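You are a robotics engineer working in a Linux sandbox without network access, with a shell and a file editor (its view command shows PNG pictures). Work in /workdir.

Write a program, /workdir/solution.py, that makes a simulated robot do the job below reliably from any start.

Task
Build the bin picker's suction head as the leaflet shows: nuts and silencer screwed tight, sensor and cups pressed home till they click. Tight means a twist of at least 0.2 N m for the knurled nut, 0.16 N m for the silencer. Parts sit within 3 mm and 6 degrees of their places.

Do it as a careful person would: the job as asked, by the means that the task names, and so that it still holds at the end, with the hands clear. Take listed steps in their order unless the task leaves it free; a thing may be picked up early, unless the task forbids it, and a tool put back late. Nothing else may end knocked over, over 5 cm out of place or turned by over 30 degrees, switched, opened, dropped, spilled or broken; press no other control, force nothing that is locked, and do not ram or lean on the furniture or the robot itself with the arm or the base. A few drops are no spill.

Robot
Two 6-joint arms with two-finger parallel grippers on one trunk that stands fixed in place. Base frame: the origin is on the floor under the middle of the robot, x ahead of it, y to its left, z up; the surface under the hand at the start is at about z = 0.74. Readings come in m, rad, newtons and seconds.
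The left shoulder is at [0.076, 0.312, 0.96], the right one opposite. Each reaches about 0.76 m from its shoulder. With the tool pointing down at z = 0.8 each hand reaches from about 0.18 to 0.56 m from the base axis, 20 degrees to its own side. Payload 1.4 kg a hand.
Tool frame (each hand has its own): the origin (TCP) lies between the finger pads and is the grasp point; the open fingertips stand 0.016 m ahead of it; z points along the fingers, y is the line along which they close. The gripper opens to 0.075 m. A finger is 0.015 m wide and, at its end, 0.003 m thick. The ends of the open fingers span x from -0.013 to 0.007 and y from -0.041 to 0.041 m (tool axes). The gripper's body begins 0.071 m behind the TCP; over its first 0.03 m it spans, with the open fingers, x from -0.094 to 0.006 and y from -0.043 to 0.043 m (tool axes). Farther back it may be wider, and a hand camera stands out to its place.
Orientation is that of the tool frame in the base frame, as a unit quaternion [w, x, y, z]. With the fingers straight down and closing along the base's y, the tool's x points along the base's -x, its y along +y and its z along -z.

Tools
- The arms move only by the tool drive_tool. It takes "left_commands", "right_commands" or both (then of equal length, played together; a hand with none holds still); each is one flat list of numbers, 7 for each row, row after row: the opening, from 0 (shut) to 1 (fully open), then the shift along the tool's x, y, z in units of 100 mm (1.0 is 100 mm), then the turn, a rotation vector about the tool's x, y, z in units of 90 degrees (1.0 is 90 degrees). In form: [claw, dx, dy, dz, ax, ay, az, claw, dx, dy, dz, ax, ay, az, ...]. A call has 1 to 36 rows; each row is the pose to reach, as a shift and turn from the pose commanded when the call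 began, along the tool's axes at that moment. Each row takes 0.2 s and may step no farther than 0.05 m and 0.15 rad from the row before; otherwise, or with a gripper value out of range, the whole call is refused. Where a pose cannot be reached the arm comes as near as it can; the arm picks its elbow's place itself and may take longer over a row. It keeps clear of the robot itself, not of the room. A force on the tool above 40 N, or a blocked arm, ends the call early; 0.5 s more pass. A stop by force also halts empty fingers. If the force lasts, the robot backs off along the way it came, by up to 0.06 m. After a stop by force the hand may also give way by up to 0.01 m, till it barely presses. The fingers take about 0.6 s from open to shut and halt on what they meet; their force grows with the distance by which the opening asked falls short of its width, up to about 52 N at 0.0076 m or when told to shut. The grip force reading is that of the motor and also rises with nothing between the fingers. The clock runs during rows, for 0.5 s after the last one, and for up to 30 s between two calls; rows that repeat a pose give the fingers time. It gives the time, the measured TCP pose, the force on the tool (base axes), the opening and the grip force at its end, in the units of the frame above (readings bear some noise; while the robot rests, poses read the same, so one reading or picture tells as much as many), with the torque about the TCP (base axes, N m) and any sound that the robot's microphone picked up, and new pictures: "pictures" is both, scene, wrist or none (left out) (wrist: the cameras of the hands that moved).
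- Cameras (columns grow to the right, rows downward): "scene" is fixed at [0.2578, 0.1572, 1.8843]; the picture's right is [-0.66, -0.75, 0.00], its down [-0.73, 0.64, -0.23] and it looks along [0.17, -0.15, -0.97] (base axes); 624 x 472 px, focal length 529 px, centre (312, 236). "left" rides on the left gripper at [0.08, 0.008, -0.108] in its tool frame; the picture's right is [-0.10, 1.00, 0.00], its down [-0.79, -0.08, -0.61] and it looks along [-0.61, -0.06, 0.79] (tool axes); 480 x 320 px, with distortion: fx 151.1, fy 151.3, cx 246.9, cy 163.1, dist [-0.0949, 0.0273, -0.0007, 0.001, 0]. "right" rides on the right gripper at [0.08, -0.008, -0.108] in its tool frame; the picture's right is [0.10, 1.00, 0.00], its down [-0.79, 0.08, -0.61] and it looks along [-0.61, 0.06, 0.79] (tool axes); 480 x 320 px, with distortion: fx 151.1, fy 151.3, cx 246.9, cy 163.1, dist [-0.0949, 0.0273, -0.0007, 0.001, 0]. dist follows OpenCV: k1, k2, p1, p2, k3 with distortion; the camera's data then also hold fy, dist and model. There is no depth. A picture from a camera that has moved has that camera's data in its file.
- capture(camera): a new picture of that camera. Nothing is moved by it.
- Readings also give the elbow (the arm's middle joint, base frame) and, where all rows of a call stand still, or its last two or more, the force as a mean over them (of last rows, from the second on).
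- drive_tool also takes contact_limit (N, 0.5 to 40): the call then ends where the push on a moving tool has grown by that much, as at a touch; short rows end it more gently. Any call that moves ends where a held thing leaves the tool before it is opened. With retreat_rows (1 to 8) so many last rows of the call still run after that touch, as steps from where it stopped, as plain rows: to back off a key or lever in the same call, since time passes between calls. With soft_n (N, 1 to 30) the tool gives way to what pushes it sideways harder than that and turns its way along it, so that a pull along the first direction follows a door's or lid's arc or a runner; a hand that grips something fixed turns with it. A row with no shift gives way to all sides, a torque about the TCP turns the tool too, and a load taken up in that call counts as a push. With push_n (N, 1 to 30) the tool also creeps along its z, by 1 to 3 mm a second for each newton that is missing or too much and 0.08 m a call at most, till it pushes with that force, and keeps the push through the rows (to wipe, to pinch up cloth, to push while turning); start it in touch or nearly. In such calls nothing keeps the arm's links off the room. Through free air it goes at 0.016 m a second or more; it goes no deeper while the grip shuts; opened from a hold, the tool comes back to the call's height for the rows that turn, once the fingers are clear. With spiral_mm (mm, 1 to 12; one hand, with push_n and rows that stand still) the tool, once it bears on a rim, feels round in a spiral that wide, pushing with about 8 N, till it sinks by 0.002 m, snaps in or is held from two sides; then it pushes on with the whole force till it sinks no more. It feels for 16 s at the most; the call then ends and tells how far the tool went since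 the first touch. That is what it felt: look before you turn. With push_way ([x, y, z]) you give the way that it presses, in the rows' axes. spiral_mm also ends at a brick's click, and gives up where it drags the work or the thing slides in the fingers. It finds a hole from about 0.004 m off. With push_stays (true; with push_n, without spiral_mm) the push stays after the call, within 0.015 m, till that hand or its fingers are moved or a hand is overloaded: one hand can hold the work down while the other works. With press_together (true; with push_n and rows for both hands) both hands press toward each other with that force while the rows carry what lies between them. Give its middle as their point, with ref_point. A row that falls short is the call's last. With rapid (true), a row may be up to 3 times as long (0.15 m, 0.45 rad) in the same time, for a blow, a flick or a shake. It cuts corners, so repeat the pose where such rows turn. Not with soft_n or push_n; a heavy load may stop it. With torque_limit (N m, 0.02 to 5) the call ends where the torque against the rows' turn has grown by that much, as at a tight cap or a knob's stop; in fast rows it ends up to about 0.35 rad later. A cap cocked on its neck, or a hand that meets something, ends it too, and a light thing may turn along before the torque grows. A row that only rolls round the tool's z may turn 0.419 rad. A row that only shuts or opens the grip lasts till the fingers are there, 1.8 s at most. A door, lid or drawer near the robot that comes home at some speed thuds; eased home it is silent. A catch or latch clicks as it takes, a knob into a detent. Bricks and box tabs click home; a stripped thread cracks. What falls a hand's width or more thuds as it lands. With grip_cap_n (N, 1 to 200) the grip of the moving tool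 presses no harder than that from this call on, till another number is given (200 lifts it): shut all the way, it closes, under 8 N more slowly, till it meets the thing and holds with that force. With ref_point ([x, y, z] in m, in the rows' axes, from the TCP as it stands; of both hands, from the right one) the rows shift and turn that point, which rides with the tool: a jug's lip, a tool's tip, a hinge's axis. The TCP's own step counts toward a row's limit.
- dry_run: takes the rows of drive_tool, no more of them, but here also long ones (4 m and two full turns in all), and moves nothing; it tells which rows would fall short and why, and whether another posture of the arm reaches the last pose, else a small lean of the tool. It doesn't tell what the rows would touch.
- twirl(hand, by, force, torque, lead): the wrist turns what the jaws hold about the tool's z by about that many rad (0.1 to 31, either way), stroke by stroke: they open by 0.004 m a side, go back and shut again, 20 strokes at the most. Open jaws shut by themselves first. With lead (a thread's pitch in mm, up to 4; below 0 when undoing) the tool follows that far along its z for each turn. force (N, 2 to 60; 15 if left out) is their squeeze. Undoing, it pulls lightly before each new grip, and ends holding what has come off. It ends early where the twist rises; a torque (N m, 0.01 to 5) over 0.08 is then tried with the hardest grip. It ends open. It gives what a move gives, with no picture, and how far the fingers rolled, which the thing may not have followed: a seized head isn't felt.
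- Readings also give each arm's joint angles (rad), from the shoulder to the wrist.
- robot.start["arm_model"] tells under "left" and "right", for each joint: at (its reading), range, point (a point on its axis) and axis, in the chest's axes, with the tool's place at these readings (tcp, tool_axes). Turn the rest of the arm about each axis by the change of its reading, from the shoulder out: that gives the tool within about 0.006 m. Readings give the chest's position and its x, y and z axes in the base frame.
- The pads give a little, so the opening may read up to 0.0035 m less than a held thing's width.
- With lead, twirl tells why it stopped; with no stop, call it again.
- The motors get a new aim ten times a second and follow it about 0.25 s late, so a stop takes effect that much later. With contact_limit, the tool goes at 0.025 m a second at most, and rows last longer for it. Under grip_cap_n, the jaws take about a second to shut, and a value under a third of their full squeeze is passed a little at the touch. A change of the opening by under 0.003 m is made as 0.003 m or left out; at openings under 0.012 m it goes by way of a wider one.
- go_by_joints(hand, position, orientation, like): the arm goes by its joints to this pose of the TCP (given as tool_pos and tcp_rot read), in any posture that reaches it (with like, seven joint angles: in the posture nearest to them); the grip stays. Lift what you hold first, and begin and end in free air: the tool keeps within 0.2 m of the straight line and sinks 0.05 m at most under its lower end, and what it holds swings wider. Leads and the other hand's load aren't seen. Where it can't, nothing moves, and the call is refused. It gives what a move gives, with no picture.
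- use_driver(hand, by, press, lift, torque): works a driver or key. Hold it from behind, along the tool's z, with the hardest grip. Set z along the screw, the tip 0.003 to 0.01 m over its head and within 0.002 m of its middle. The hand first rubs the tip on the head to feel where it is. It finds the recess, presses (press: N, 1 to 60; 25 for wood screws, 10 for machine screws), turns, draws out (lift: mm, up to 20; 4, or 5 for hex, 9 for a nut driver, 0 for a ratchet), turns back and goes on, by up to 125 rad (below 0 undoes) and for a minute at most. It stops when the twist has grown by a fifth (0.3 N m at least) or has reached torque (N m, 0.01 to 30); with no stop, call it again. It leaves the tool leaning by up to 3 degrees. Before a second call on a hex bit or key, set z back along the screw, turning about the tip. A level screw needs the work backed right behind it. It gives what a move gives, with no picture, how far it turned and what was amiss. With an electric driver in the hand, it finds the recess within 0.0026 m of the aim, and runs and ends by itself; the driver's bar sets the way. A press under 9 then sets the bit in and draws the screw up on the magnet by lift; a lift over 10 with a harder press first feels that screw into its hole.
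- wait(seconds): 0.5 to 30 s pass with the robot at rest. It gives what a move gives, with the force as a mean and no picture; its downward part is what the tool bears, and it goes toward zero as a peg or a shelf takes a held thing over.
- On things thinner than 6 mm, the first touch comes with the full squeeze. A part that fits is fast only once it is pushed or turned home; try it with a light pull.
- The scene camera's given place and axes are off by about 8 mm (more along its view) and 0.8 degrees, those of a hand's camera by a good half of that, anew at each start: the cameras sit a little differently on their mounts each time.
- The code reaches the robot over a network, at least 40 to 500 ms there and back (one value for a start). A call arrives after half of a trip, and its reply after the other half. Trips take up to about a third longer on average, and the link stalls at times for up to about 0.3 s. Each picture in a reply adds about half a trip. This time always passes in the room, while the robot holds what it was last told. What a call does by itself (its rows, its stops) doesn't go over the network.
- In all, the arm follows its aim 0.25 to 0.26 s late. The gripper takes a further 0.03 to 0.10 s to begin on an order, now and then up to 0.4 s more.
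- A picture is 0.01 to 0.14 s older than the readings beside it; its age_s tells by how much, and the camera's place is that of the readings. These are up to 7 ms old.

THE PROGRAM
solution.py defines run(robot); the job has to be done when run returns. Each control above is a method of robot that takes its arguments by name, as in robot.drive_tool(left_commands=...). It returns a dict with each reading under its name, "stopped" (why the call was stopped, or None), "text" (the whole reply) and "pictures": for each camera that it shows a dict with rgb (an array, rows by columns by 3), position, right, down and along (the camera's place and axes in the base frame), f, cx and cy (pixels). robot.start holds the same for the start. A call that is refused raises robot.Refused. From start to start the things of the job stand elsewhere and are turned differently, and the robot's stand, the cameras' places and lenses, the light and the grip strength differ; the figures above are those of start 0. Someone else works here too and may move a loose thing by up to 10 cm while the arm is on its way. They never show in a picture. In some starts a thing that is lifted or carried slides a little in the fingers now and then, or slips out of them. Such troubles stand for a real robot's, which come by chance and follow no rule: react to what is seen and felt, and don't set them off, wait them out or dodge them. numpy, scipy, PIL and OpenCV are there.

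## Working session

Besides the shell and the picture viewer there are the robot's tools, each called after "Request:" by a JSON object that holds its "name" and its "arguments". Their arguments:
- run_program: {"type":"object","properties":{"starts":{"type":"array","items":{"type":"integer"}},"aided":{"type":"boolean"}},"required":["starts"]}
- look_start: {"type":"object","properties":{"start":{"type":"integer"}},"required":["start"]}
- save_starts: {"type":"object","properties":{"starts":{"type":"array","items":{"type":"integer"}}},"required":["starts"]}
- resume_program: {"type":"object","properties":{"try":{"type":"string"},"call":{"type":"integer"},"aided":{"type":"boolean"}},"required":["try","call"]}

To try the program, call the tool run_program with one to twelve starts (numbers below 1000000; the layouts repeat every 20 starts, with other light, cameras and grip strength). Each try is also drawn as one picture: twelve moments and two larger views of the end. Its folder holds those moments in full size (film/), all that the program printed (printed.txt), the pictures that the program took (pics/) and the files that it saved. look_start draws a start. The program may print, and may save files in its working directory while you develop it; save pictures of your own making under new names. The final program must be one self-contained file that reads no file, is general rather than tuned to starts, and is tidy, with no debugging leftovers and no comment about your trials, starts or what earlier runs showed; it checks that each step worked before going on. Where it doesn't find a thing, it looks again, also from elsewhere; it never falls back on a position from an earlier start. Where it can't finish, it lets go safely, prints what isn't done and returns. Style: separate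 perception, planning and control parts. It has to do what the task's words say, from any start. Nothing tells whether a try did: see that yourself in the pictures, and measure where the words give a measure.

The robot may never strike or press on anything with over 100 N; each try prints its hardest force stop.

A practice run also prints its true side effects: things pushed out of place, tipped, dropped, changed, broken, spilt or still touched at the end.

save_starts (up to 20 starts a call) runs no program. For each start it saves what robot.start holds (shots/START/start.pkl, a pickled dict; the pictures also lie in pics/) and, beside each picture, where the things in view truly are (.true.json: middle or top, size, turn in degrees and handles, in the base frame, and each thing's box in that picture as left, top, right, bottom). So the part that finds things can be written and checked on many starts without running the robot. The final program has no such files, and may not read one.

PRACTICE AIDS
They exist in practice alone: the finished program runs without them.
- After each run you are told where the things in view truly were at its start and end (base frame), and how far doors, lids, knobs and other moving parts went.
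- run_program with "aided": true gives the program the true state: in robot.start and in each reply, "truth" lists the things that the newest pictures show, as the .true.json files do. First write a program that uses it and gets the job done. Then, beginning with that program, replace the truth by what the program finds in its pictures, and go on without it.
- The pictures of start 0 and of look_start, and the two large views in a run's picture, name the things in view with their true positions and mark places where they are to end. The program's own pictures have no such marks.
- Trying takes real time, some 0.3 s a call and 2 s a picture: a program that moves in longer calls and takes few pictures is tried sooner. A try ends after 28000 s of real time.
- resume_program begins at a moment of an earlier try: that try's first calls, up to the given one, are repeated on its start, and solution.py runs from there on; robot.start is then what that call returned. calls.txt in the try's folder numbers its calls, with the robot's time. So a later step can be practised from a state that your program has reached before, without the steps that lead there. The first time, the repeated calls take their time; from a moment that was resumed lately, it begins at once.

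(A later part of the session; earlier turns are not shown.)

```bash
cd /workdir; cut -c1-200 runs/015_start10/printed.txt | sed -e 's/sur=\[[^]]*\]//' | head -44
```

```text
[268] r exp w=16.6 F=[-7.2 -2.2 -2.1] Mz=0.05 off=[2.2 0.9 2.5] [0.2 -0.7 -0.1]
[269] r release q=0.67  sensor:0.20 w=25.6 F=[-0.5 0.0 -1.1] Mz=-0.01 off=[-1.8 -0.5 -0.5] [-0.1 0.4 0.1] TRUE=[ 566 -110  810] 0/-62 e-t=[-0.2 -0.2 30.5]
[270] r go w=25.6 F=[-0.9 0.4 -0.1] Mz=-0.02 off=[-0.4 0.2 0.1] [-0.2 0.1 -0.1]
######## sensor call 270 t=990
1.3269134805909026 32.99999999999999 -28.120695900014663
[271] l go q=0.96   w=39.8 F=[0.5 0.5 0.8] Mz=-0.01 off=[-1.1 -2.0 -3.9] [-0.3 0.3 0.0]
[272] l settle q=0.93   w=39.8 F=[0.6 -0.5 1.0] Mz=0.03 off=[-0.9 -0.3 -1.2] [-0.2 0.3 0.2]
[273] l pick q=0.93   w=25.3 F=[0.4 0.1 1.1] Mz=0.04
######## cup up call 273 t=999
[274] l go q=0.77   w=25.6 F=[1.7 -0.6 0.7] Mz=0.04 off=[1.3 1.9 0.4] [0.1 -0.3 0.4] TRUE=[566  32 875] 0/-117 e-t=[1.3 -0.2 0.4]
      load q=0.15 moved=[0.0 0.0 0.0] [0.0 0.0 0.0] foot=[567.4 31.8 858.4] rv=[0.2 -0.3 -26.6] e-t=[1.3 -0.2 0.4]
[275] l settle q=0.89   w=25.6 F=[-1.0 0.7 0.9] Mz=-0.04 off=[1.2 -0.2 0.8] [-0.1 0.2 -0.1] TRUE=[566  30 862] 1/-117 e-t=[0.9 -0.5 -0.3]
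      load q=0.31 moved=[0.0 0.0 0.0] [0.0 0.0 0.0] foot=[566.9 29.5 844.7] rv=[-0.2 0.2 -27.2] e-t=[0.9 -0.5 -0.3]
[276] l enter q=0.88   w=25.6 F=[2.7 -0.9 2.1] Mz=-0.04 off=[0.3 -0.1 -6.7] [0.1 -0.2 -0.2] TRUE=[565  30 846] 1/-117 e-t=[1.2 -0.3 0.3]
[276] l enter q=0.88   w=25.6 F=[2.7 -0.9 2.1] Mz=-0.04 off=[0.3 -0.1 -6.7] [0.1 -0.3 -0.2] TRUE=[565  30 846] 1/-117 e-t=[1.2 -0.3 0.3]
######## cup on call 276 t=1008
   force 5
[277] l press_test q=0.88   w=25.6 F=[-0.4 0.0 5.8] Mz=-0.03 off=[0.4 -0.3 0.9] [0.1 -0.2 0.0] TRUE=[565  30 846] 1/-117 e-t=[1.2 -0.4 0.3]
   force 8
[278] l press_test q=0.87   w=25.6 F=[0.5 -1.0 9.0] Mz=-0.01 off=[0.5 -0.3 0.9] [0.1 -0.2 0.0] TRUE=[565  30 846] 1/-117 e-t=[1.4 -0.5 0.2]
   force 11
[279] l press_test q=0.88   w=25.6 F=[-2.7 1.3 11.7] Mz=-0.03 off=[0.9 -0.4 0.9] [-0.1 0.0 0.1] TRUE=[565  30 846] 1/-117 e-t=[1.7 -0.6 0.1]
   force 14
[280] l press_test q=0.90   w=25.6 F=[-0.9 0.1 15.8] Mz=0.00 off=[0.7 -0.3 0.8] [-0.4 -0.5 0.1] TRUE=[566  30 846] 1/-117 e-t=[0.7 -0.7 -0.1]
      TEXT ['heard: snap']
   force 17
[281] l press_test q=0.85   w=25.6 F=[-1.6 0.8 19.9] Mz=0.01 off=[0.5 -0.4 -0.1] [-0.1 -0.3 -0.1] TRUE=[565  30 845] 0/-117 e-t=[1.4 -0.6 -0.2]
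[282] l exp w=25.6 F=[-3.9 2.5 -0.8] Mz=0.00 off=[2.3 -1.2 5.2] [-0.4 -0.8 0.0]
[283] l release q=0.79  small cup:0.25 w=34.7 F=[2.7 -1.4 -0.2] Mz=0.02 off=[-0.3 0.6 -0.2] [0.1 0.0 -0.0] TRUE=[565  30 845] 0/-117 e-t=[0.8 -0.2 36.5]
######## small cup call 283 t=1027
1.5681647848478473 29.999999999999993 -54.47980411488488
[284] l go q=0.96   w=39.6 F=[0.1 -0.5 0.5] Mz=-0.01 off=[-1.0 -1.6 -1.9] [-0.5 0.1 0.3]
[285] l settle q=0.97   w=39.6 F=[-2.1 0.1 0.3] Mz=-0.03 off=[-1.0 -1.8 -1.5] [-0.1 0.0 0.4]
[286] l settle q=0.97   w=39.6 F=[-0.2 -0.1 -0.4] Mz=0.01 off=[0.7 -1.4 0.3] [-0.0 -0.0 -0.1]
[287] l pick q=0.96   w=25.3 F=[-0.6 -0.2 0.1] Mz=0.03
######## cup up call 287 t=1039
[288] l go q=0.55   w=25.3 F=[-7.8 2.4 -1.1] Mz=0.00 off=[-1.8 0.2 -1.6] [-0.2 -0.6 -0.0] TRUE=[564  71 873] 1/-161 e-t=[0.3 -1.0 0.5]
      load q=0.36 moved=[0.0 0.0 0.0] [0.0 0.0 0.0] foot=[564.4 69.9 856.5] rv=[0.2 -0.6 -69.9] e-t=[0.3 -1.0 0.5]
[289] l settle q=0.37   w=25.3 F=[5.8 -2.5 1.3] Mz=0.01 off=[-0.7 -0.9 -3.1] [0.0 -0.0 -0.2] TRUE=[565  70 858] 1/-161 e-t=[0.1 -1.1 -0.1]
      load q=0.27 moved=[0.0 0.0 0.0] [0.0 0.0 0.0] foot=[565.1 68.9 840.9] rv=[0.0 0.0 -70.0] e-t=[0.1 -1.1 -0.1]
[290] l enter q=0.60   w=25.3 F=[0.1 -0.5 1.2] Mz=0.02 off=[0.1 -0.6 -5.6] [-0.1 0.6 -0.0] TRUE=[565  70 848] 1/-161 e-t=[0.6 -0.8 -0.6]
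[290] l enter q=0.62   w=25.3 F=[0.1 -0.5 1.2] Mz=0.02 off=[0.1 -0.6 -5.6] [-0.1 0.6 -0.0] TRUE=[565  70 848] 1/-161 e-t=[0.6 -0.8 -0.6]
######## cup on call 290 t=1049
   force 5
```

```bash
cd /workdir && ls && wc -l src/* dev/*.py && cat build.py && cat src/a_geometry.py src/b_models.py
```

```text
build.py
crop.py
dev
kin.py
mont.py
pics
runs
sc.py
sheet.py
shots
solution.py
src
start0
tr.py
v
    94 src/a_geometry.py
   206 src/b_models.py
   164 src/c_tracking.py
    56 src/d_bench.py
   187 src/e_planning.py
   142 src/f_control.py
   183 src/g_job.py
    16 dev/an2.py
    23 dev/an3.py
    37 dev/an4.py
    55 dev/ba.py
     9 dev/ba2.py
    37 dev/base0.py
  1031 dev/core.py
   119 dev/devlib.py
    46 dev/fing.py
    51 dev/fing2.py
    13 dev/fit0.py
   136 dev/geo.py
    35 dev/kcal.py
    35 dev/kcal2.py
    59 dev/model0.py
    47 dev/replay.py
    18 dev/t1.py
     9 dev/t2.py
    14 dev/t3.py
    12 dev/t4.py
    15 dev/t5.py
    42 dev/t6.py
     7 dev/t7.py
    21 dev/x1.py
    16 dev/x10.py
    13 dev/x11.py
    15 dev/x12.py
    34 dev/x2.py
    52 dev/x3.py
    21 dev/x4.py
    10 dev/x5.py
    33 dev/x6.py
    23 dev/x7.py
    23 dev/x8.py
    13 dev/x9.py
  3172 total
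import sys,glob,os
os.chdir('/workdir')
parts=[open(f).read() for f in sorted(glob.glob('src/[a-z]_*.py'))]
core=''.join(parts).rstrip('\n')+'\n'
open('dev/core.py','w').write(core)
tail=''.join('\n\n'+open(f'dev/{t}.py').read() for t in sys.argv[1:])
open('solution.py','w').write(core+tail)
compile(core+tail,'solution.py','exec');print(len(core.splitlines()),'lines',sys.argv[1:])
"""Builds the bin picker's suction head with two arms, guided by their wrist cameras.

Lengths are in millimetres, angles in radians unless named otherwise, poses are 4 x 4 matrices
in the robot's base frame.
"""
import cv2
import numpy as np
from scipy.spatial import ConvexHull
from scipy.spatial.transform import Rotation

DEG = np.pi / 180
UP = np.array([0.0, 0.0, 1.0])
TABLE = 740.0


class Trouble(Exception):
    """A step did not work."""


# ======================================================================================
# Geometry
# ======================================================================================

def rot(vector):
    return cv2.Rodrigues(np.asarray(vector, float))[0]


def rotvec(matrix):
    return Rotation.from_matrix(matrix).as_rotvec()


def pose(place=(0, 0, 0), axes=np.eye(3)):
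    T = np.eye(4)
    T[:3, :3], T[:3, 3] = axes, place
    return T


def inverse(T):
    return pose(-T[:3, :3].T @ T[:3, 3], T[:3, :3].T)


def carry(T, points):
    return np.asarray(points, float) @ T[:3, :3].T + T[:3, 3]


def shifted(T, shift):
    return pose(T[:3, 3] + shift, T[:3, :3])


def twisted(T, twist, pivot=None):
    """T turned by twist[3:] about the pivot (its own origin by default), then shifted by twist[:3]."""
    pivot = T[:3, 3] if pivot is None else pivot
    R = rot(twist[3:])
    return pose(pivot + R @ (T[:3, 3] - pivot) + twist[:3], R @ T[:3, :3])


def turned(T, angle, pivot):
    """T turned about the vertical through the pivot."""
    return twisted(T, np.r_[0, 0, 0, 0, 0, angle], pivot)


def difference(A, B):
    """The twist that takes B to A."""
    return np.r_[A[:3, 3] - B[:3, 3], rotvec(A[:3, :3] @ B[:3, :3].T)]


def norm(vector):
    return float(np.linalg.norm(vector))


def wrap(angle):
    return (angle + np.pi) % (2 * np.pi) - np.pi


def yaw_of(T):
    return np.arctan2(-T[0, 1], T[1, 1])


def tilt_of(T):
    return np.arccos(np.clip(T[2, 2], -1, 1))


def tool_axes(heading, lean):
    """Fingers down, leaning forward along the heading, with the jaws closing level."""
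    return rot(UP * heading) @ rot([0, -lean, 0]) @ np.diag([-1.0, 1.0, -1.0])


def between(A, B, step, turn):
    """Poses along the straight way from A (left out) to B."""
    twist = difference(B, A)
    n = int(max(1, np.ceil(norm(twist[:3]) / step), np.ceil(norm(twist[3:]) / turn)))
    return [twisted(A, twist * k / n) for k in range(1, n + 1)]


# ======================================================================================
# Shapes of the things. A shape has bounding planes (if it is solid) and yields edges as seen
# from an eye: points, their tangents, outward directions, a tint and whether each one shows.
# A tint is the mix of red, green and blue that is higher inside the edge than outside it.
# ======================================================================================

TINTS = dict(blue=(-1, 0, 1), red=(1, -1.4, 0), white=(0, 0, 1), green=(-1, 1, 0), yellow=(0, 1, -1),
             dark=(-1, 0, 0), brass=(0.4, -0.2, -1), hole=(-0.3, -0.5, -0.7), bright=(0.3, 0.4, 0.4),
             grey=(-1, 0, 1), rim=(1, -0.4, 0))


def circle(n):
    angle = (np.arange(n) + 0.5) * 2 * np.pi / n
    outward = np.c_[np.cos(angle), np.sin(angle), np.zeros(n)]
    return outward, np.cross(UP, outward)


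def segment(a, b, outward, tint, n, shows=True):
    way = b - a
    return (a + np.outer((np.arange(n) + 0.5) / n, way), np.tile(way / norm(way), (n, 1)),
            np.tile(outward, (n, 1)), tint, np.full(n, shows))


class Block:
    def __init__(self, low, high, tint=None, crease=None, foot=True):
        self.low, self.high = np.array(low, float), np.array(high, float)
        self.tint, self.crease, self.foot = tint, crease, foot
        self.planes = np.r_[np.c_[np.eye(3), -self.high], np.c_[-np.eye(3), self.low]]
        self.top = self.high[2]

    def edges(self, eye):
        found, axes = [], np.eye(3)
        for a in range(3 if self.tint else 0):
            b, c = (a + 1) % 3, (a + 2) % 3
            length = self.high[a] - self.low[a]
            for sb, sc in ((-1, -1), (-1, 1), (1, -1), (1, 1)):
                start = self.low.copy()
                start[b] = self.high[b] if sb > 0 else self.low[b]
                start[c] = self.high[c] if sc > 0 else self.low[c]
                faces = int((eye[b] - start[b]) * sb > 0) + int((eye[c] - start[c]) * sc > 0)
                upper = a != 2 and start[2] == self.top
                outward, n = sb * axes[b] + sc * axes[c], int(np.clip(length / 6, 2, 44))
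                if faces == 1 and (upper or self.foot):
                    found.append(segment(start, start + length * axes[a], outward, self.tint, n))
                elif faces == 2 and upper and self.crease:
                    found.append(segment(start, start + length * axes[a], outward * [1, 1, -1], self.crease, n))
        return found


class Round:
    """An upright cylinder or cone."""

    def __init__(self, y, z0, z1, r0, r1=None, tint=None, foot=False, cap=True, n=20):
        self.centre = np.array([0.0, y, 0.0])
        self.z0, self.top, self.r0, self.r1 = z0, z1, r0, r0 if r1 is None else r1
        self.tint, self.foot, self.cap = tint, foot, cap
        self.slope = (self.r0 - self.r1) / (z1 - z0)
        self.outward, self.tangent = circle(n)
        around = circle(16)[0][:, :2]
        sides = np.c_[around, np.full(16, self.slope), -around[:, 1] * y - 0.99 * r0 - self.slope * z0]
        self.planes = np.r_[sides / np.hypot(1, self.slope), [[0, 0, 1, -z1], [0, 0, -1, z0]]]

    def edges(self, eye):
        if not self.tint:
            return []
        eye, found = eye - self.centre, []
        for z, r, up, wanted in ((self.top, self.r1, 1, self.cap), (self.z0, self.r0, -1, self.foot)):
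            if wanted:
                rim = self.outward * r + UP * z
                facing = ((eye - rim) * (self.outward + self.slope * UP)).sum(1) > 0
                found.append((rim + self.centre, self.tangent, self.outward + up * UP, self.tint,
                              facing != ((eye[2] - z) * up > 0)))
        graze = (self.r0 - self.slope * (eye[2] - self.z0)) / max(np.hypot(eye[0], eye[1]), 1e-6)
        for side in (-1, 1) if abs(graze) < 1 else ():
            angle = np.arctan2(eye[1], eye[0]) + side * np.arccos(graze)
            out = np.array([np.cos(angle), np.sin(angle), 0])
            found.append(segment(self.centre + out * self.r0 + UP * self.z0, self.centre + out * self.r1 + UP * self.top,
                                 out, self.tint, int(np.clip((self.top - self.z0) / 2.5, 2, 8))))
        return found


class Ring:
    """A level circle on a face (tint inside, or outside if inward) or round a wall (tint away from wall's sign)."""
    planes = None

    def __init__(self, y, z, r, tint, inward=False, wall=0, n=20):
        self.outward, self.tangent = circle(n)
        self.points = self.outward * r + [0, y, z]
        self.tint, self.inward, self.wall = tint, inward, wall

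    def edges(self, eye):
        sight = eye - self.points
        if self.wall:
            facing = (sight * self.outward).sum(1) > 0.25 * np.linalg.norm(sight[:, :2], axis=1)
            return [(self.points, self.tangent, np.tile(UP * self.wall, (len(sight), 1)), self.tint, facing)]
        return [(self.points, self.tangent, -self.outward if self.inward else self.outward, self.tint, sight[:, 2] > 0)]


class Line:
    planes = None

    def __init__(self, a, b, outward, tint, n):
        self.edge = segment(np.array(a, float), np.array(b, float), outward, tint, n)

    def edges(self, eye):
        return [self.edge]


class Hull:
    def __init__(self, points):
        self.planes = np.unique(np.round(ConvexHull(np.array(points, float)).equations, 6), axis=0)

    def edges(self, eye):
        return []


# Every model has its origin at the middle of its foot and its long side along y.
DECK = 64.0
POCKETS = (-60, -20, 20, 60)
STUDS = (-104, 104)
STUD_TOP = DECK + 30
PORT, PORT_TOP = 160, DECK + 7.6
SOCKET = -160
RACK_SLOTS = (-105, -63, -21, 21, 63, 105)

MODELS = {
    'manifold': [Block((-26.6, -181.7, 34.4), (26.6, 181.7, DECK), 'blue'),
                 *[Ring(y, DECK, 9.3, 'hole') for y in POCKETS], Ring(SOCKET, DECK, 9.1, 'hole'),
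                 *[Round(y, DECK, STUD_TOP, 4) for y in STUDS],
                 Round(PORT, DECK, PORT_TOP, 10.7, tint='brass'), Ring(PORT, PORT_TOP, 6.7, 'dark'),
                 Block((-55, -81, 0), (55, 81, 5)), Round(0, 5, 34.4, 30), Block((-8, 181, 40), (8, 206, 57))],
    'rack': [Block((-25.7, -127.6, 0), (25.7, 127.6, 4), 'dark'),
             Block((-15.1, -120, 4), (15.1, 120, 11.9), 'dark', 'bright', foot=False)],
    'tray': [Block((-25.9, -115.1, 0), (25.9, 115.1, 5.1), 'dark')],
    'gasket': [Block((-28, -120, 0), (28, 120, 4), 'red'), *[Ring(y, 4, 10.3, 'rim', True, n=28) for y in POCKETS],
               *[Ring(y, 4, 4.5, 'rim', True, n=16) for y in STUDS]],
    'plate': [Block((-27.9, -120.2, 0), (27.9, 120.2, 16.2), 'white'), *[Ring(y, 16.2, 4.4, 'hole', n=12) for y in STUDS],
              *[Round(y, 19.2, 30, 4, tint='brass', n=8) for y in POCKETS],
              *[Round(y, 16.2, 19.2, 6, tint='brass', foot=True, n=12) for y in POCKETS]],
    'filter': [Round(0, 0, 22.6, 8.9, tint='white', cap=False), Ring(0, 22.6, 8.9, 'white', wall=1),
               Round(0, 22.6, 26, 8.9, tint='dark')],
    'nozzle': [Round(0, 0, 40, 6.3, tint='brass', n=12)],
    'sensor': [Round(0, 0, 36.8, 9), Round(0, 36.8, 44, 9, tint='yellow'), Ring(0, 36.8, 9, 'yellow', wall=-1),
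               Ring(0, 44, 5.5, 'yellow', True, n=12)],
    'nut': [Round(0, 0, 4, 9), Round(0, 4, 15, 13.6, tint='grey', foot=True), Ring(0, 16, 8.8, 'brass'),
            Ring(0, 16, 4.3, 'dark', n=10)],
    'silencer': [Round(0, 0, 36, 15.5, tint='dark', foot=True), Ring(0, 36, 10.8, 'brass')],
    'large cup': [Round(0, 28, 34, 12, 18.1, tint='green'), Round(0, 12, 28, 14), Round(0, 0, 12, 9)],
    'small cup': [Round(0, 28, 34, 9, 13.6, tint='yellow'), Round(0, 12, 28, 11), Round(0, 0, 12, 9)],
}


class Thing:
    def __init__(self, kind, T, shapes=None):
        self.kind, self.T = kind, T
        self.shapes = MODELS[kind] if shapes is None else shapes
        self.home = None        # the fixture that locates it, if any

    @property
    def place(self):
        return self.T[:3, 3]

    @property
    def height(self):
        return max(shape.top for shape in self.shapes if shape.planes is not None)


# The gripper in its tool frame. A finger's sections: z, back edge's x, thickness.
FINGER = ((16, -5, 3), (-4, -19, 5.6), (-16, -27, 8.4), (-30, -37, 15), (-46, -55, 21), (-66, -92, 23))
FINGER_FRONT = 7.0


def gripper_solids(width, margin=1.5):
    solids = [Block((-96, -47, -200), (8, 47, -60))]
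    for side in (-1, 1):
        for sections in (FINGER[:3], FINGER[2:5], FINGER[4:]):
            solids.append(Hull([(x, side * (width / 2 + y), z + margin * (z > 0)) for z, back, thick in sections
                                for x in (back - margin, FINGER_FRONT + margin) for y in (-margin / 2, thick + margin)]))
    return solids


def finger_outline(width):
    """The fingers' edges as their own camera sees them."""
    lines = []
    for side in (-1, 1):
        outer = [(FINGER_FRONT, side * (width / 2 + y), z)
                 for y, z in ((2.52, 14), (3.95, 6), (5.61, -4), (8.37, -16), (14.73, -30))]
        inner = [(x, side * width / 2, z) for x, z in ((-4.58, 14.5), (-14.29, 4), (-24.66, -12), (-35.82, -30))]
        lines += [Line(a, b, (0, side, 0), 'dark', 5) for a, b in zip(outer, outer[1:])]
        lines += [Line(a, b, (0, -side, 0), 'dark', 5) for a, b in zip(inner, inner[1:])]
        lines.append(Line((6, side * (width / 2 + 0.5), 16), (6, side * (width / 2 + 2), 16), UP, 'dark', 2))
    return lines


def gripper_points(width):
    """Points all over the fingers, the gripper's body and the camera, for clearance checks."""
    z, back, thick = np.array(FINGER[::-1], float).T
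    points = []
    for level in (16, 13, 10, 6, 2, -3, -9, -16, -24, -33, -44, -55, -66):
        for x in np.linspace(np.interp(level, z, back), FINGER_FRONT, 4 if level > 0 else 7):
            points += [(x, side * (width / 2 + y), level) for side in (-1, 1) for y in (0, np.interp(level, z, thick))]
    points += [(x, y, level) for x in np.linspace(-94, 8, 8) for y in np.linspace(-45, 45, 7) for level in (-66, -100)]
    points += [(x, y, level) for x in (30, 50, 65, 80, 96) for y in (-24, -8, 8, 24) for level in (-96 - 10 * (x < 60), -125)]
    return np.array(points, float)
```

```bash
cd /workdir && cat src/c_tracking.py src/d_bench.py
```

```text
# ======================================================================================
# Perception: fitting the models' edges to the pictures
# ======================================================================================

def picture_pose(picture):
    axes = np.array([picture['right'], picture['down'], picture['along']]).T
    return pose(np.array(picture['position']) * 1000, Rotation.from_matrix(axes).as_matrix())


class View:
    """A picture and the pose of its camera; doubt is how far that may be off, as a twist about the pivot."""

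    def __init__(self, picture, T, doubt=(0,) * 6, pivot=None, gain=1.0, riders=()):
        self.picture = picture
        self.image = picture['rgb'].astype(np.float32) * np.float32(gain)
        self.T, self.doubt = T, np.array(doubt, float)
        self.pivot = T[:3, 3] if pivot is None else pivot
        self.riders = list(riders)      # solids that move with the camera: (shapes, pose in its frame)

    @property
    def eye(self):
        return self.T[:3, 3]

    def project(self, points, T=None):
        """Pixels of the points, and which of them lie in the picture."""
        T, lens = self.T if T is None else T, self.picture
        local = (points - T[:3, 3]) @ T[:3, :3]
        x, y = local[:, :2].T / np.maximum(local[:, 2], 0.1)
        r = np.minimum(x * x + y * y, 9)
        k1, k2, p1, p2, k3 = lens.get('dist', np.zeros(5))
        radial = 1 + r * (k1 + r * (k2 + r * k3))
        u = (x * radial + 2 * p1 * x * y + p2 * (r + 2 * x * x)) * lens['f'] + lens['cx']
        v = (y * radial + p1 * (r + 2 * y * y) + 2 * p2 * x * y) * lens.get('fy', lens['f']) + lens['cy']
        rows, columns = self.image.shape[:2]
        return np.c_[u, v], (local[:, 2] > 15) & (r < 4.5) & (u > 3) & (u < columns - 4) & (v > 3) & (v < rows - 4)

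    def colours(self, pixels):
        pixels = np.atleast_3d(pixels.T).T.astype(np.float32) if pixels.ndim == 2 else pixels.astype(np.float32)
        return cv2.remap(self.image, pixels[..., 0], pixels[..., 1], cv2.INTER_CUBIC, borderMode=cv2.BORDER_REPLICATE)

    def hidden(self, points, things):
        """Which points lie behind the things or behind what rides with the camera."""
        behind = np.zeros(len(points), bool)
        length = np.linalg.norm(points - self.eye, axis=1)
        for shapes, T in [(t.shapes, t.T) for t in things] + [(s, self.T @ T) for s, T in self.riders]:
            eye, sight = carry(inverse(T), self.eye), (points - self.eye) @ T[:3, :3]
            for planes in (shape.planes for shape in shapes if shape.planes is not None):
                rate = sight @ planes[:, :3].T
                reach = -(planes[:, :3] @ eye + planes[:, 3] + 0.3) / np.where(np.abs(rate) < 1e-9, 1e-9, rate)
                enter, leave = np.where(rate < 0, reach, 0).max(1), np.where(rate >= 0, reach, 9).min(1)
                behind |= (enter < leave) & (enter < 1 - 1 / length)
        return behind


class Edges:
    """The edge points of some things that a view should show."""

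    def __init__(self, view, things, others=()):
        rows = [np.zeros((0, 13))]
        for k, thing in enumerate(things):
            R, eye = thing.T[:3, :3], carry(inverse(thing.T), view.eye)
            for points, tangent, outward, tint, shows in (e for shape in thing.shapes for e in shape.edges(eye)):
                rows.append(np.c_[carry(thing.T, points), tangent @ R.T, outward @ R.T,
                                  np.tile(np.r_[TINTS[tint], k], (len(points), 1))][shows])
        rows = np.vstack(rows)
        rows = rows[view.project(rows[:, :3])[1]]
        rows = rows[~view.hidden(rows[:, :3], [*things, *others])]
        self.view, self.points, self.tint, self.owner = view, rows[:, :3], rows[:, 9:12], rows[:, 12].astype(int)
        self.pixels = view.project(self.points)[0]
        along = view.project(self.points + 0.1 * rows[:, 3:6])[0] - self.pixels
        out = view.project(self.points + 0.1 * rows[:, 6:9])[0] - self.pixels
        normal = along[:, ::-1] * [1, -1] / (np.linalg.norm(along, axis=1, keepdims=True) + 1e-12)
        self.normal = normal * np.where((normal * out).sum(1) < 0, -1, 1)[:, None]

    def seek(self, reach):
        """How far along each normal the edge lies in the picture (pixels), and how sharp it is there."""
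        if not len(self.points):
            return np.zeros(0), np.zeros(0)
        step = 0.25
        s = np.arange(-reach - 1, reach + 1.01, step)
        line = self.pixels[:, None] + s[None, :, None] * self.normal[:, None]
        across = (self.normal[:, ::-1] * [1, -1])[:, None]
        profile = sum((self.view.colours(line + k * across) * self.tint[:, None]).sum(2) for k in (-0.6, 0, 0.6)) / 3
        fall, s = (profile[:, :-6] - profile[:, 6:]) / (6 * step), s[3:-3]
        peak = (fall[:, 1:-1] >= fall[:, :-2]) & (fall[:, 1:-1] > fall[:, 2:])
        merit = np.where(peak, fall[:, 1:-1], 0) * np.exp(-0.5 * (s[1:-1] / reach) ** 2)
        i, j = np.arange(len(fall)), merit.argmax(1) + 1
        a, b, c = fall[i, j - 1], fall[i, j], fall[i, j + 1]
        return s[j] + step * np.clip(0.5 * (a - c) / np.minimum(a - 2 * b + c, -1e-6), -1, 1), b * (merit.max(1) > 0)

    def gradient(self):
        """Pixels along each normal per millimetre that the point moves."""
        return np.stack([((self.view.project(self.points + 0.1 * axis)[0] - self.pixels) * self.normal).sum(1) / 0.1
                         for axis in np.eye(3)], axis=1)

    def contrast(self, pixels, blur=1.0):
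        """Mean evidence (0 to 1) for the edges lying at each of several sets of pixels."""
        step = self.view.colours(pixels - blur * self.normal) - self.view.colours(pixels + blur * self.normal)
        return np.clip((step * self.tint).sum(2) / 40, -0.3, 1).mean(1)


def fit(views, things, doubts, reaches=(5, 3, 2, 1.5), others=(), hinge=(0, 0, 0)):
    """Moves the cameras, and the things that have a doubt, till the edges match the pictures.

    Things turn about the hinge in their own frame. Returns, for each thing, how many of its edge points were matched and how many should show.
    """
    movers = list(views) + [thing for thing in things if thing in doubts]
    doubt = np.concatenate([view.doubt for view in views] + [doubts[thing] for thing in movers[len(views):]])
    starts = [mover.T for mover in movers]
    anchors = [carry(inverse(view.T), view.pivot) for view in views] + [hinge] * (len(movers) - len(views))
    free = doubt > 0
    for reach in reaches:
        pivots = [carry(mover.T, anchor) for mover, anchor in zip(movers, anchors)]
        slopes, offsets, sharpness, owners = [], [], [], []
        for v, view in enumerate(views):
            edges = Edges(view, things, others)
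            pull, slope = edges.gradient(), np.zeros((len(edges.points), len(doubt)))
            for m, mover in enumerate(movers):
                if m == v or m >= len(views):
                    sign = -1.0 if m == v else (edges.owner == things.index(mover))[:, None]
                    slope[:, 6 * m:6 * m + 6] = sign * np.c_[pull, np.cross(edges.points - pivots[m], pull)]
            for store, value in zip((slopes, offsets, sharpness, owners), (slope, *edges.seek(reach), edges.owner)):
                store.append(value)
        slope, offset, sharp, owner = (np.concatenate(x) for x in (slopes, offsets, sharpness, owners))
        slope = slope[:, free] * doubt[free]
        gone = np.concatenate([np.r_[pivot - carry(start, anchor), difference(mover.T, start)[3:]]
                               for mover, start, anchor, pivot in zip(movers, starts, anchors, pivots)])[free] / doubt[free]
        change, noise = np.zeros(free.sum()), max(0.6, reach / 3)
        for _ in range(8):
            weight = np.clip((sharp - 4) / 14, 0, 1) / noise ** 2 / (1 + ((slope @ change - offset) / (0.6 * noise)) ** 2)
            change = np.linalg.solve((slope.T * weight) @ slope + np.eye(len(change)), (slope.T * weight) @ offset - gone)
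        twists = np.zeros(len(doubt))
        twists[free] = change * doubt[free]
        for mover, twist, pivot in zip(movers, twists.reshape(-1, 6), pivots):
            mover.T = twisted(mover.T, twist, pivot)
    matched = (sharp > 5) & (np.abs(slope @ change - offset) < 0.8)
    return {thing: (int(matched[owner == k].sum()), int((owner == k).sum())) for k, thing in enumerate(things)}


def share(support, least=10):
    matched, shown = support
    return matched / max(shown, least)


def swing_camera(view, things, span):
    """Turns the camera, by up to span, to where the things' edges match best."""
    for span, n in ((span, 6), (span / 5, 2)):
        edges = Edges(view, things)
        if not len(edges.points):
            return
        steps = np.linspace(-span, span, 2 * n + 1)
        options = [view.T @ pose(axes=rot([a, b, c])) for a in steps for b in steps for c in steps[::2]]
        pixels = np.array([view.project(edges.points, T)[0] for T in options])
        view.T = options[int(np.argmax(edges.contrast(pixels, 1 + 15 * span)))]


def fit_mount(pictures, mount, width, gain):
    """The camera's pose on the gripper, from where it shows the fingers."""
    fingers = Thing('fingers', pose(), finger_outline(width))
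    views = [View(picture, mount, gain=gain) for picture in pictures]
    fit(views, [fingers], {fingers: (8, 8, 8, 0, 0, 0)}, (10, 8, 5, 3, 2, 1.5))
    return inverse(fingers.T) @ mount


class Bench:
    """All that is known of where the things are."""

    def __init__(self):
        self.things = []

    def all(self, kind):
        return [thing for thing in self.things if thing.kind == kind]

    def one(self, kind):
        return self.all(kind)[0]

    def around(self, hand, radius=280):
        return [thing for thing in near(self.things, hand.true[:3, 3], radius) if thing is not hand.load]

    def look(self, hand, anchor, loose=None):
        """Finds from its newest picture where the hand is, measured from the anchor.

        The things in loose (with their doubts) are located afresh. Returns how well each thing showed.
        """
        loose = loose or {}
        things = [thing for thing in self.things if thing is anchor or thing in loose or thing in self.around(hand)]
        doubts = {thing: (2, 2, 0, 0, 0, 0.01) for thing in things if anchor not in (thing, thing.home)} | loose
        before = {thing: thing.T for thing in things}
        trained, best = len(hand.drift.looks) > 1, None
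        for span in (0, 0.05, 0.12) if trained else (0.1, 0.05, 0):
            view = hand.view((4, 4, 4, 0.02, 0.02, 0.02) if trained and not span else (10, 10, 10, 0.04, 0.04, 0.04))
            if span:
                swing_camera(view, things, span)
            support = fit([view], things, doubts, (8, 5, 3, 2, 1.5) if span else (5, 3, 2, 1.5))
            matched, shown = np.sum(list(support.values()), axis=0)
            if best is None or matched > best[0]:
                best = matched, matched / max(shown, 60), view, support, {thing: thing.T for thing in loose}
            for thing in things:
                thing.T = before[thing]
            if best[1] > 0.7:
                break
        _, quality, view, support, found = best
        if quality < 0.4:
            raise Trouble(f'the {hand.side} camera does not recognise the {anchor.kind}')
        hand.seen_at(view)
        for thing, T in found.items():
            if share(support[thing]) > 0.4:
                thing.T = T
        return {thing: share(counts) for thing, counts in support.items()}

    def inspect_load(self, hand, doubt, reaches=(4, 2.5, 1.5)):
        """Finds from its newest picture how the load lies in the fingers. Returns how well it showed."""
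        to_tool = inverse(hand.true)
        load = Thing(hand.load.kind, hand.grip, hand.load.shapes)
        others = [Thing(thing.kind, to_tool @ thing.T, thing.shapes) for thing in self.around(hand)]
        view = View(hand.picture, hand.mount, gain=hand.gain, riders=[(gripper_solids(hand.width), inverse(hand.mount))])
        support = fit([view], [load], {load: doubt}, reaches, others, carry(inverse(hand.grip), PINCH))
        return load.T, share(support[load])
```

```bash
cd /workdir && cat src/e_planning.py
```

```text
# ======================================================================================
# Planning: what an arm can reach, and with which attitude the hand is clear of the things
# ======================================================================================

class Arm:
    """The arm's kinematics in its working posture (elbow up)."""
    SHOULDER, UPPER, FORE, BEND, WRIST = 20.0, 263.8, 252.2, 0.2402, 74.0
    WRIST_IN_TOOL = np.array([-44.0, 0.0, -166.3])
    STIFFNESS = np.array([75, 72, 70, 13, 10, 10]) * 1000.0     # N mm per rad
    FRICTION = np.array([2.2, 8, 6, 5, 3.5, 2]) / 1000          # rad by which each joint trails its aim

    def __init__(self, start, side):
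        self.base = (np.array(start['chest position']) + np.array(start['arm_model'][side]['point'][0]) * [1, 1, 0]) * 1000

    def solve(self, T):
        """The joints' axes, a point on each, and the least angle by which they keep off their limits."""
        wrist, finger = carry(T, self.WRIST_IN_TOOL), T[:3, 2]
        out = (wrist - self.base) * [1, 1, 0]
        out /= norm(out)
        side = np.cross(UP, out)
        forward = np.cross(finger, side)
        forward /= norm(forward)
        shoulder = self.base + self.SHOULDER * out
        knuckle = wrist + self.WRIST * np.cross(forward, side)
        r, z = (knuckle - shoulder) @ out, knuckle[2] - shoulder[2]
        cosine = (r * r + z * z - self.UPPER ** 2 - self.FORE ** 2) / (2 * self.UPPER * self.FORE)
        fold = np.arccos(np.clip(cosine, -1, 1))
        lift = np.arctan2(r, z) - np.arctan2(self.FORE * np.sin(fold), self.UPPER + self.FORE * np.cos(fold))
        elbow = shoulder + self.UPPER * (np.sin(lift) * out + np.cos(lift) * UP)
        pitch = np.pi - np.arctan2(forward[2], forward @ out) - lift - fold - self.BEND
        roll = np.arctan2(T[:3, 1] @ forward, -T[:3, 0] @ forward)
        stretch = fold - 0.2 if cosine < 1 else -0.2 - (cosine - 1) * 10
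        margin = min(stretch, 2.7 - fold, 1.536 - abs(pitch), 2.06 - abs(roll), 2.05 - lift, 1.5 + lift)
        return (np.array([UP, side, side, side, forward, finger]),
                np.array([self.base, shoulder, elbow, knuckle, wrist, wrist]), margin)

    def margin(self, T):
        return self.solve(T)[2]

    def azimuth(self, T):
        x, y, _ = carry(T, self.WRIST_IN_TOOL) - self.base
        return np.arctan2(y, x)

    def bearing(self, place):
        return np.arctan2(place[1] - self.base[1], place[0] - self.base[0])

    def jacobian(self, T):
        axes, points, _ = self.solve(T)
        return np.r_[np.cross(axes, T[:3, 3] - points).T, axes.T]

    def aim_for(self, T, before, force, point):
        """The aim that brings the soft joints from before to T and makes them exert the force at the point."""
        axes, points, _ = self.solve(T)
        motion = np.linalg.lstsq(self.jacobian(T), difference(T, before), rcond=None)[0]
        angles = (self.FRICTION * np.tanh(motion / self.FRICTION)
                  + (np.cross(point - points, force) * axes).sum(1) / self.STIFFNESS)
        for axis, pivot, angle in zip(axes[::-1], points[::-1], angles[::-1]):
            T = twisted(T, np.r_[0, 0, 0, axis * angle], pivot)
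        return T


def gaps(points, things):
    """How near the points come to the table and to each solid of the things (negative inside)."""
    found = [points[:, 2].min() - TABLE]
    for thing in things:
        local = carry(inverse(thing.T), points)
        found += [(local @ shape.planes[:, :3].T + shape.planes[:, 3]).max(1).min()
                  for shape in thing.shapes if shape.planes is not None]
    return np.array(found)


def near(things, place, radius):
    """The things that reach to within the radius of the place, seen from above."""
    def distance(thing):
        x, y, _ = carry(inverse(thing.T), place)
        return np.hypot(x, max(abs(y) - HALF_LENGTHS.get(thing.kind, 0), 0))
    return [thing for thing in things if distance(thing) < radius]


HALF_LENGTHS = {'manifold': 200, 'rack': 128, 'tray': 115, 'gasket': 120, 'plate': 120}
PINCH = np.array([1.0, 0.0, 11.0])


def pinching(place, heading, lean):
    """The tool's pose with the middle of the fingertips' pads at the place."""
    axes = tool_axes(heading, lean)
    return pose(place - axes @ PINCH, axes)


def swing(place, lean, start, end):
    """The tool's poses on its way round the vertical through the place, from one heading to another."""
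    n = max(int(np.ceil(abs(end - start) / 0.135)), 1)
    return [pinching(place, heading, lean) for heading in np.linspace(start, end, n + 1)[1:]]


def awkwardness(arm, T, points, obstacles, rise=30):
    """A cost for the hand working at T: near the joints' limits or near the obstacles it is high."""
    margin = min(arm.margin(T), arm.margin(shifted(T, UP * rise)))
    if margin < 0.05:
        return np.inf
    gap = gaps(carry(T, points), obstacles)
    return (40 * max(0.45 - margin, 0) ** 2 + 0.1 * np.sum(np.maximum(6 - gap, 0) ** 2)
            + 20 * np.sum(np.maximum(1 - gap, 0)))


def best_heading(arm, place, lean, opening, obstacles):
    """The cost and the tool's pose of the best way to pinch at the place with this lean."""
    points, obstacles, options = gripper_points(opening), near(obstacles, place, 150), []
    for swing in np.arange(-90, 91, 10) * DEG:
        T = pinching(place, arm.bearing(place) + swing, lean)
        options.append((awkwardness(arm, T, points, obstacles) + 1.5 * swing ** 2, T))
    return min(options, key=lambda option: option[0])


def plan_transfer(arm, source, target, openings, obstacles):
    """The cost and the tool's poses at both ends of carrying a round thing, which must stay upright."""
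    options = []
    for lean in np.arange(15, 49, 3) * DEG:
        (a, A), (b, B) = (best_heading(arm, place, lean, opening, obstacles)
                          for place, opening in zip((source, target), openings))
        options.append((a + b + 4 * lean ** 2, A, B))
    return min(options, key=lambda option: option[0])


def plan_strokes(arm, place, lean, opening, obstacles):
    """The cost, and the first and last heading, of clockwise strokes about the vertical through the place."""
    points, obstacles = gripper_points(opening), near(obstacles, place, 150)
    headings = arm.bearing(place) + np.arange(70, -71, -10) * DEG
    costs = [awkwardness(arm, pinching(place, heading, lean), points, obstacles) for heading in headings]
    return min((max(costs[i:i + n + 1]) + 25 / n + 0.02 * abs(i + n / 2 - 7), headings[i], headings[i + n])
               for n in range(3, 11) for i in range(len(headings) - n))


def plan_screwing(arm, source, target, opening, obstacles):
    """The cost, the tool's pose for taking a round thing, and the lean and headings for screwing it down."""
    options = []
    for lean in np.arange(18, 49, 3) * DEG:
        (a, grasp), (b, *headings) = (plan(arm, place, lean, opening, obstacles)
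                                      for plan, place in ((best_heading, source), (plan_strokes, target)))
        options.append((a + b + 4 * lean ** 2, grasp, lean, headings))
    return min(options, key=lambda option: option[0])


def plan_long_transfer(arm, thing, target, spots, opening, obstacles):
    """The tool's pose for pinching a long thing lengthwise, with the fingertips' corners at one of the spots on it."""
    options, points = [], gripper_points(opening)
    for spot in spots:
        for lean in np.arange(20, 61, 2.5) * DEG:
            axes = tool_axes(0, lean)
            relative = pose(spot - axes @ (FINGER_FRONT, 0, 16), axes)
            cost = sum(awkwardness(arm, T @ relative, points, near(obstacles, T[:3, 3], 250), 45) for T in (thing.T, target))
            options.append((cost + 2 * lean ** 2 + 0.02 * abs(spot[1]), thing.T @ relative))
    return min(options, key=lambda option: option[0])


def within_reach(arm, T, margin=0.12):
    """T, or the nearest pose to it on the way to the shoulder that the arm reaches."""
    back = arm.base - T[:3, 3]
    for step in range(0, 200, 5):
        trial = shifted(T, back * [1, 1, 0] / norm(back[:2]) * step)
        if arm.margin(trial) > margin:
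            return trial
    return T


def route(arm, start, goal, points, obstacles, room=18):
    """Poses that lead up from the start, over the obstacles and down to the goal."""
    way = [start] + between(start, goal, 25, 0.2)
    height = max(start[2, 3], goal[2, 3])
    while height < 1000 and any(
            gaps(carry(shifted(T, UP * (height - T[2, 3])), points), near(obstacles, T[:3, 3], 220)).min() < room for T in way):
        height += 8
    over = [within_reach(arm, shifted(T, UP * (height - T[2, 3]))) for T in [start] + between(start, goal, 90, 0.28)]
    return over + [goal]


def hand_points(opening, load=None, grip=None):
    """Points on the hand and on the underside of its load, in the tool frame."""
    points = gripper_points(opening)
    if load is None:
        return points
    half = HALF_LENGTHS.get(load.kind)
    foot = ([(x, y, 0) for x in (-28, 0, 28) for y in np.linspace(-half, half, 17)] if half
            else np.r_[circle(8)[0] * 15, [(0, 0, 0)]])
    return np.r_[points, carry(grip, foot)]
```

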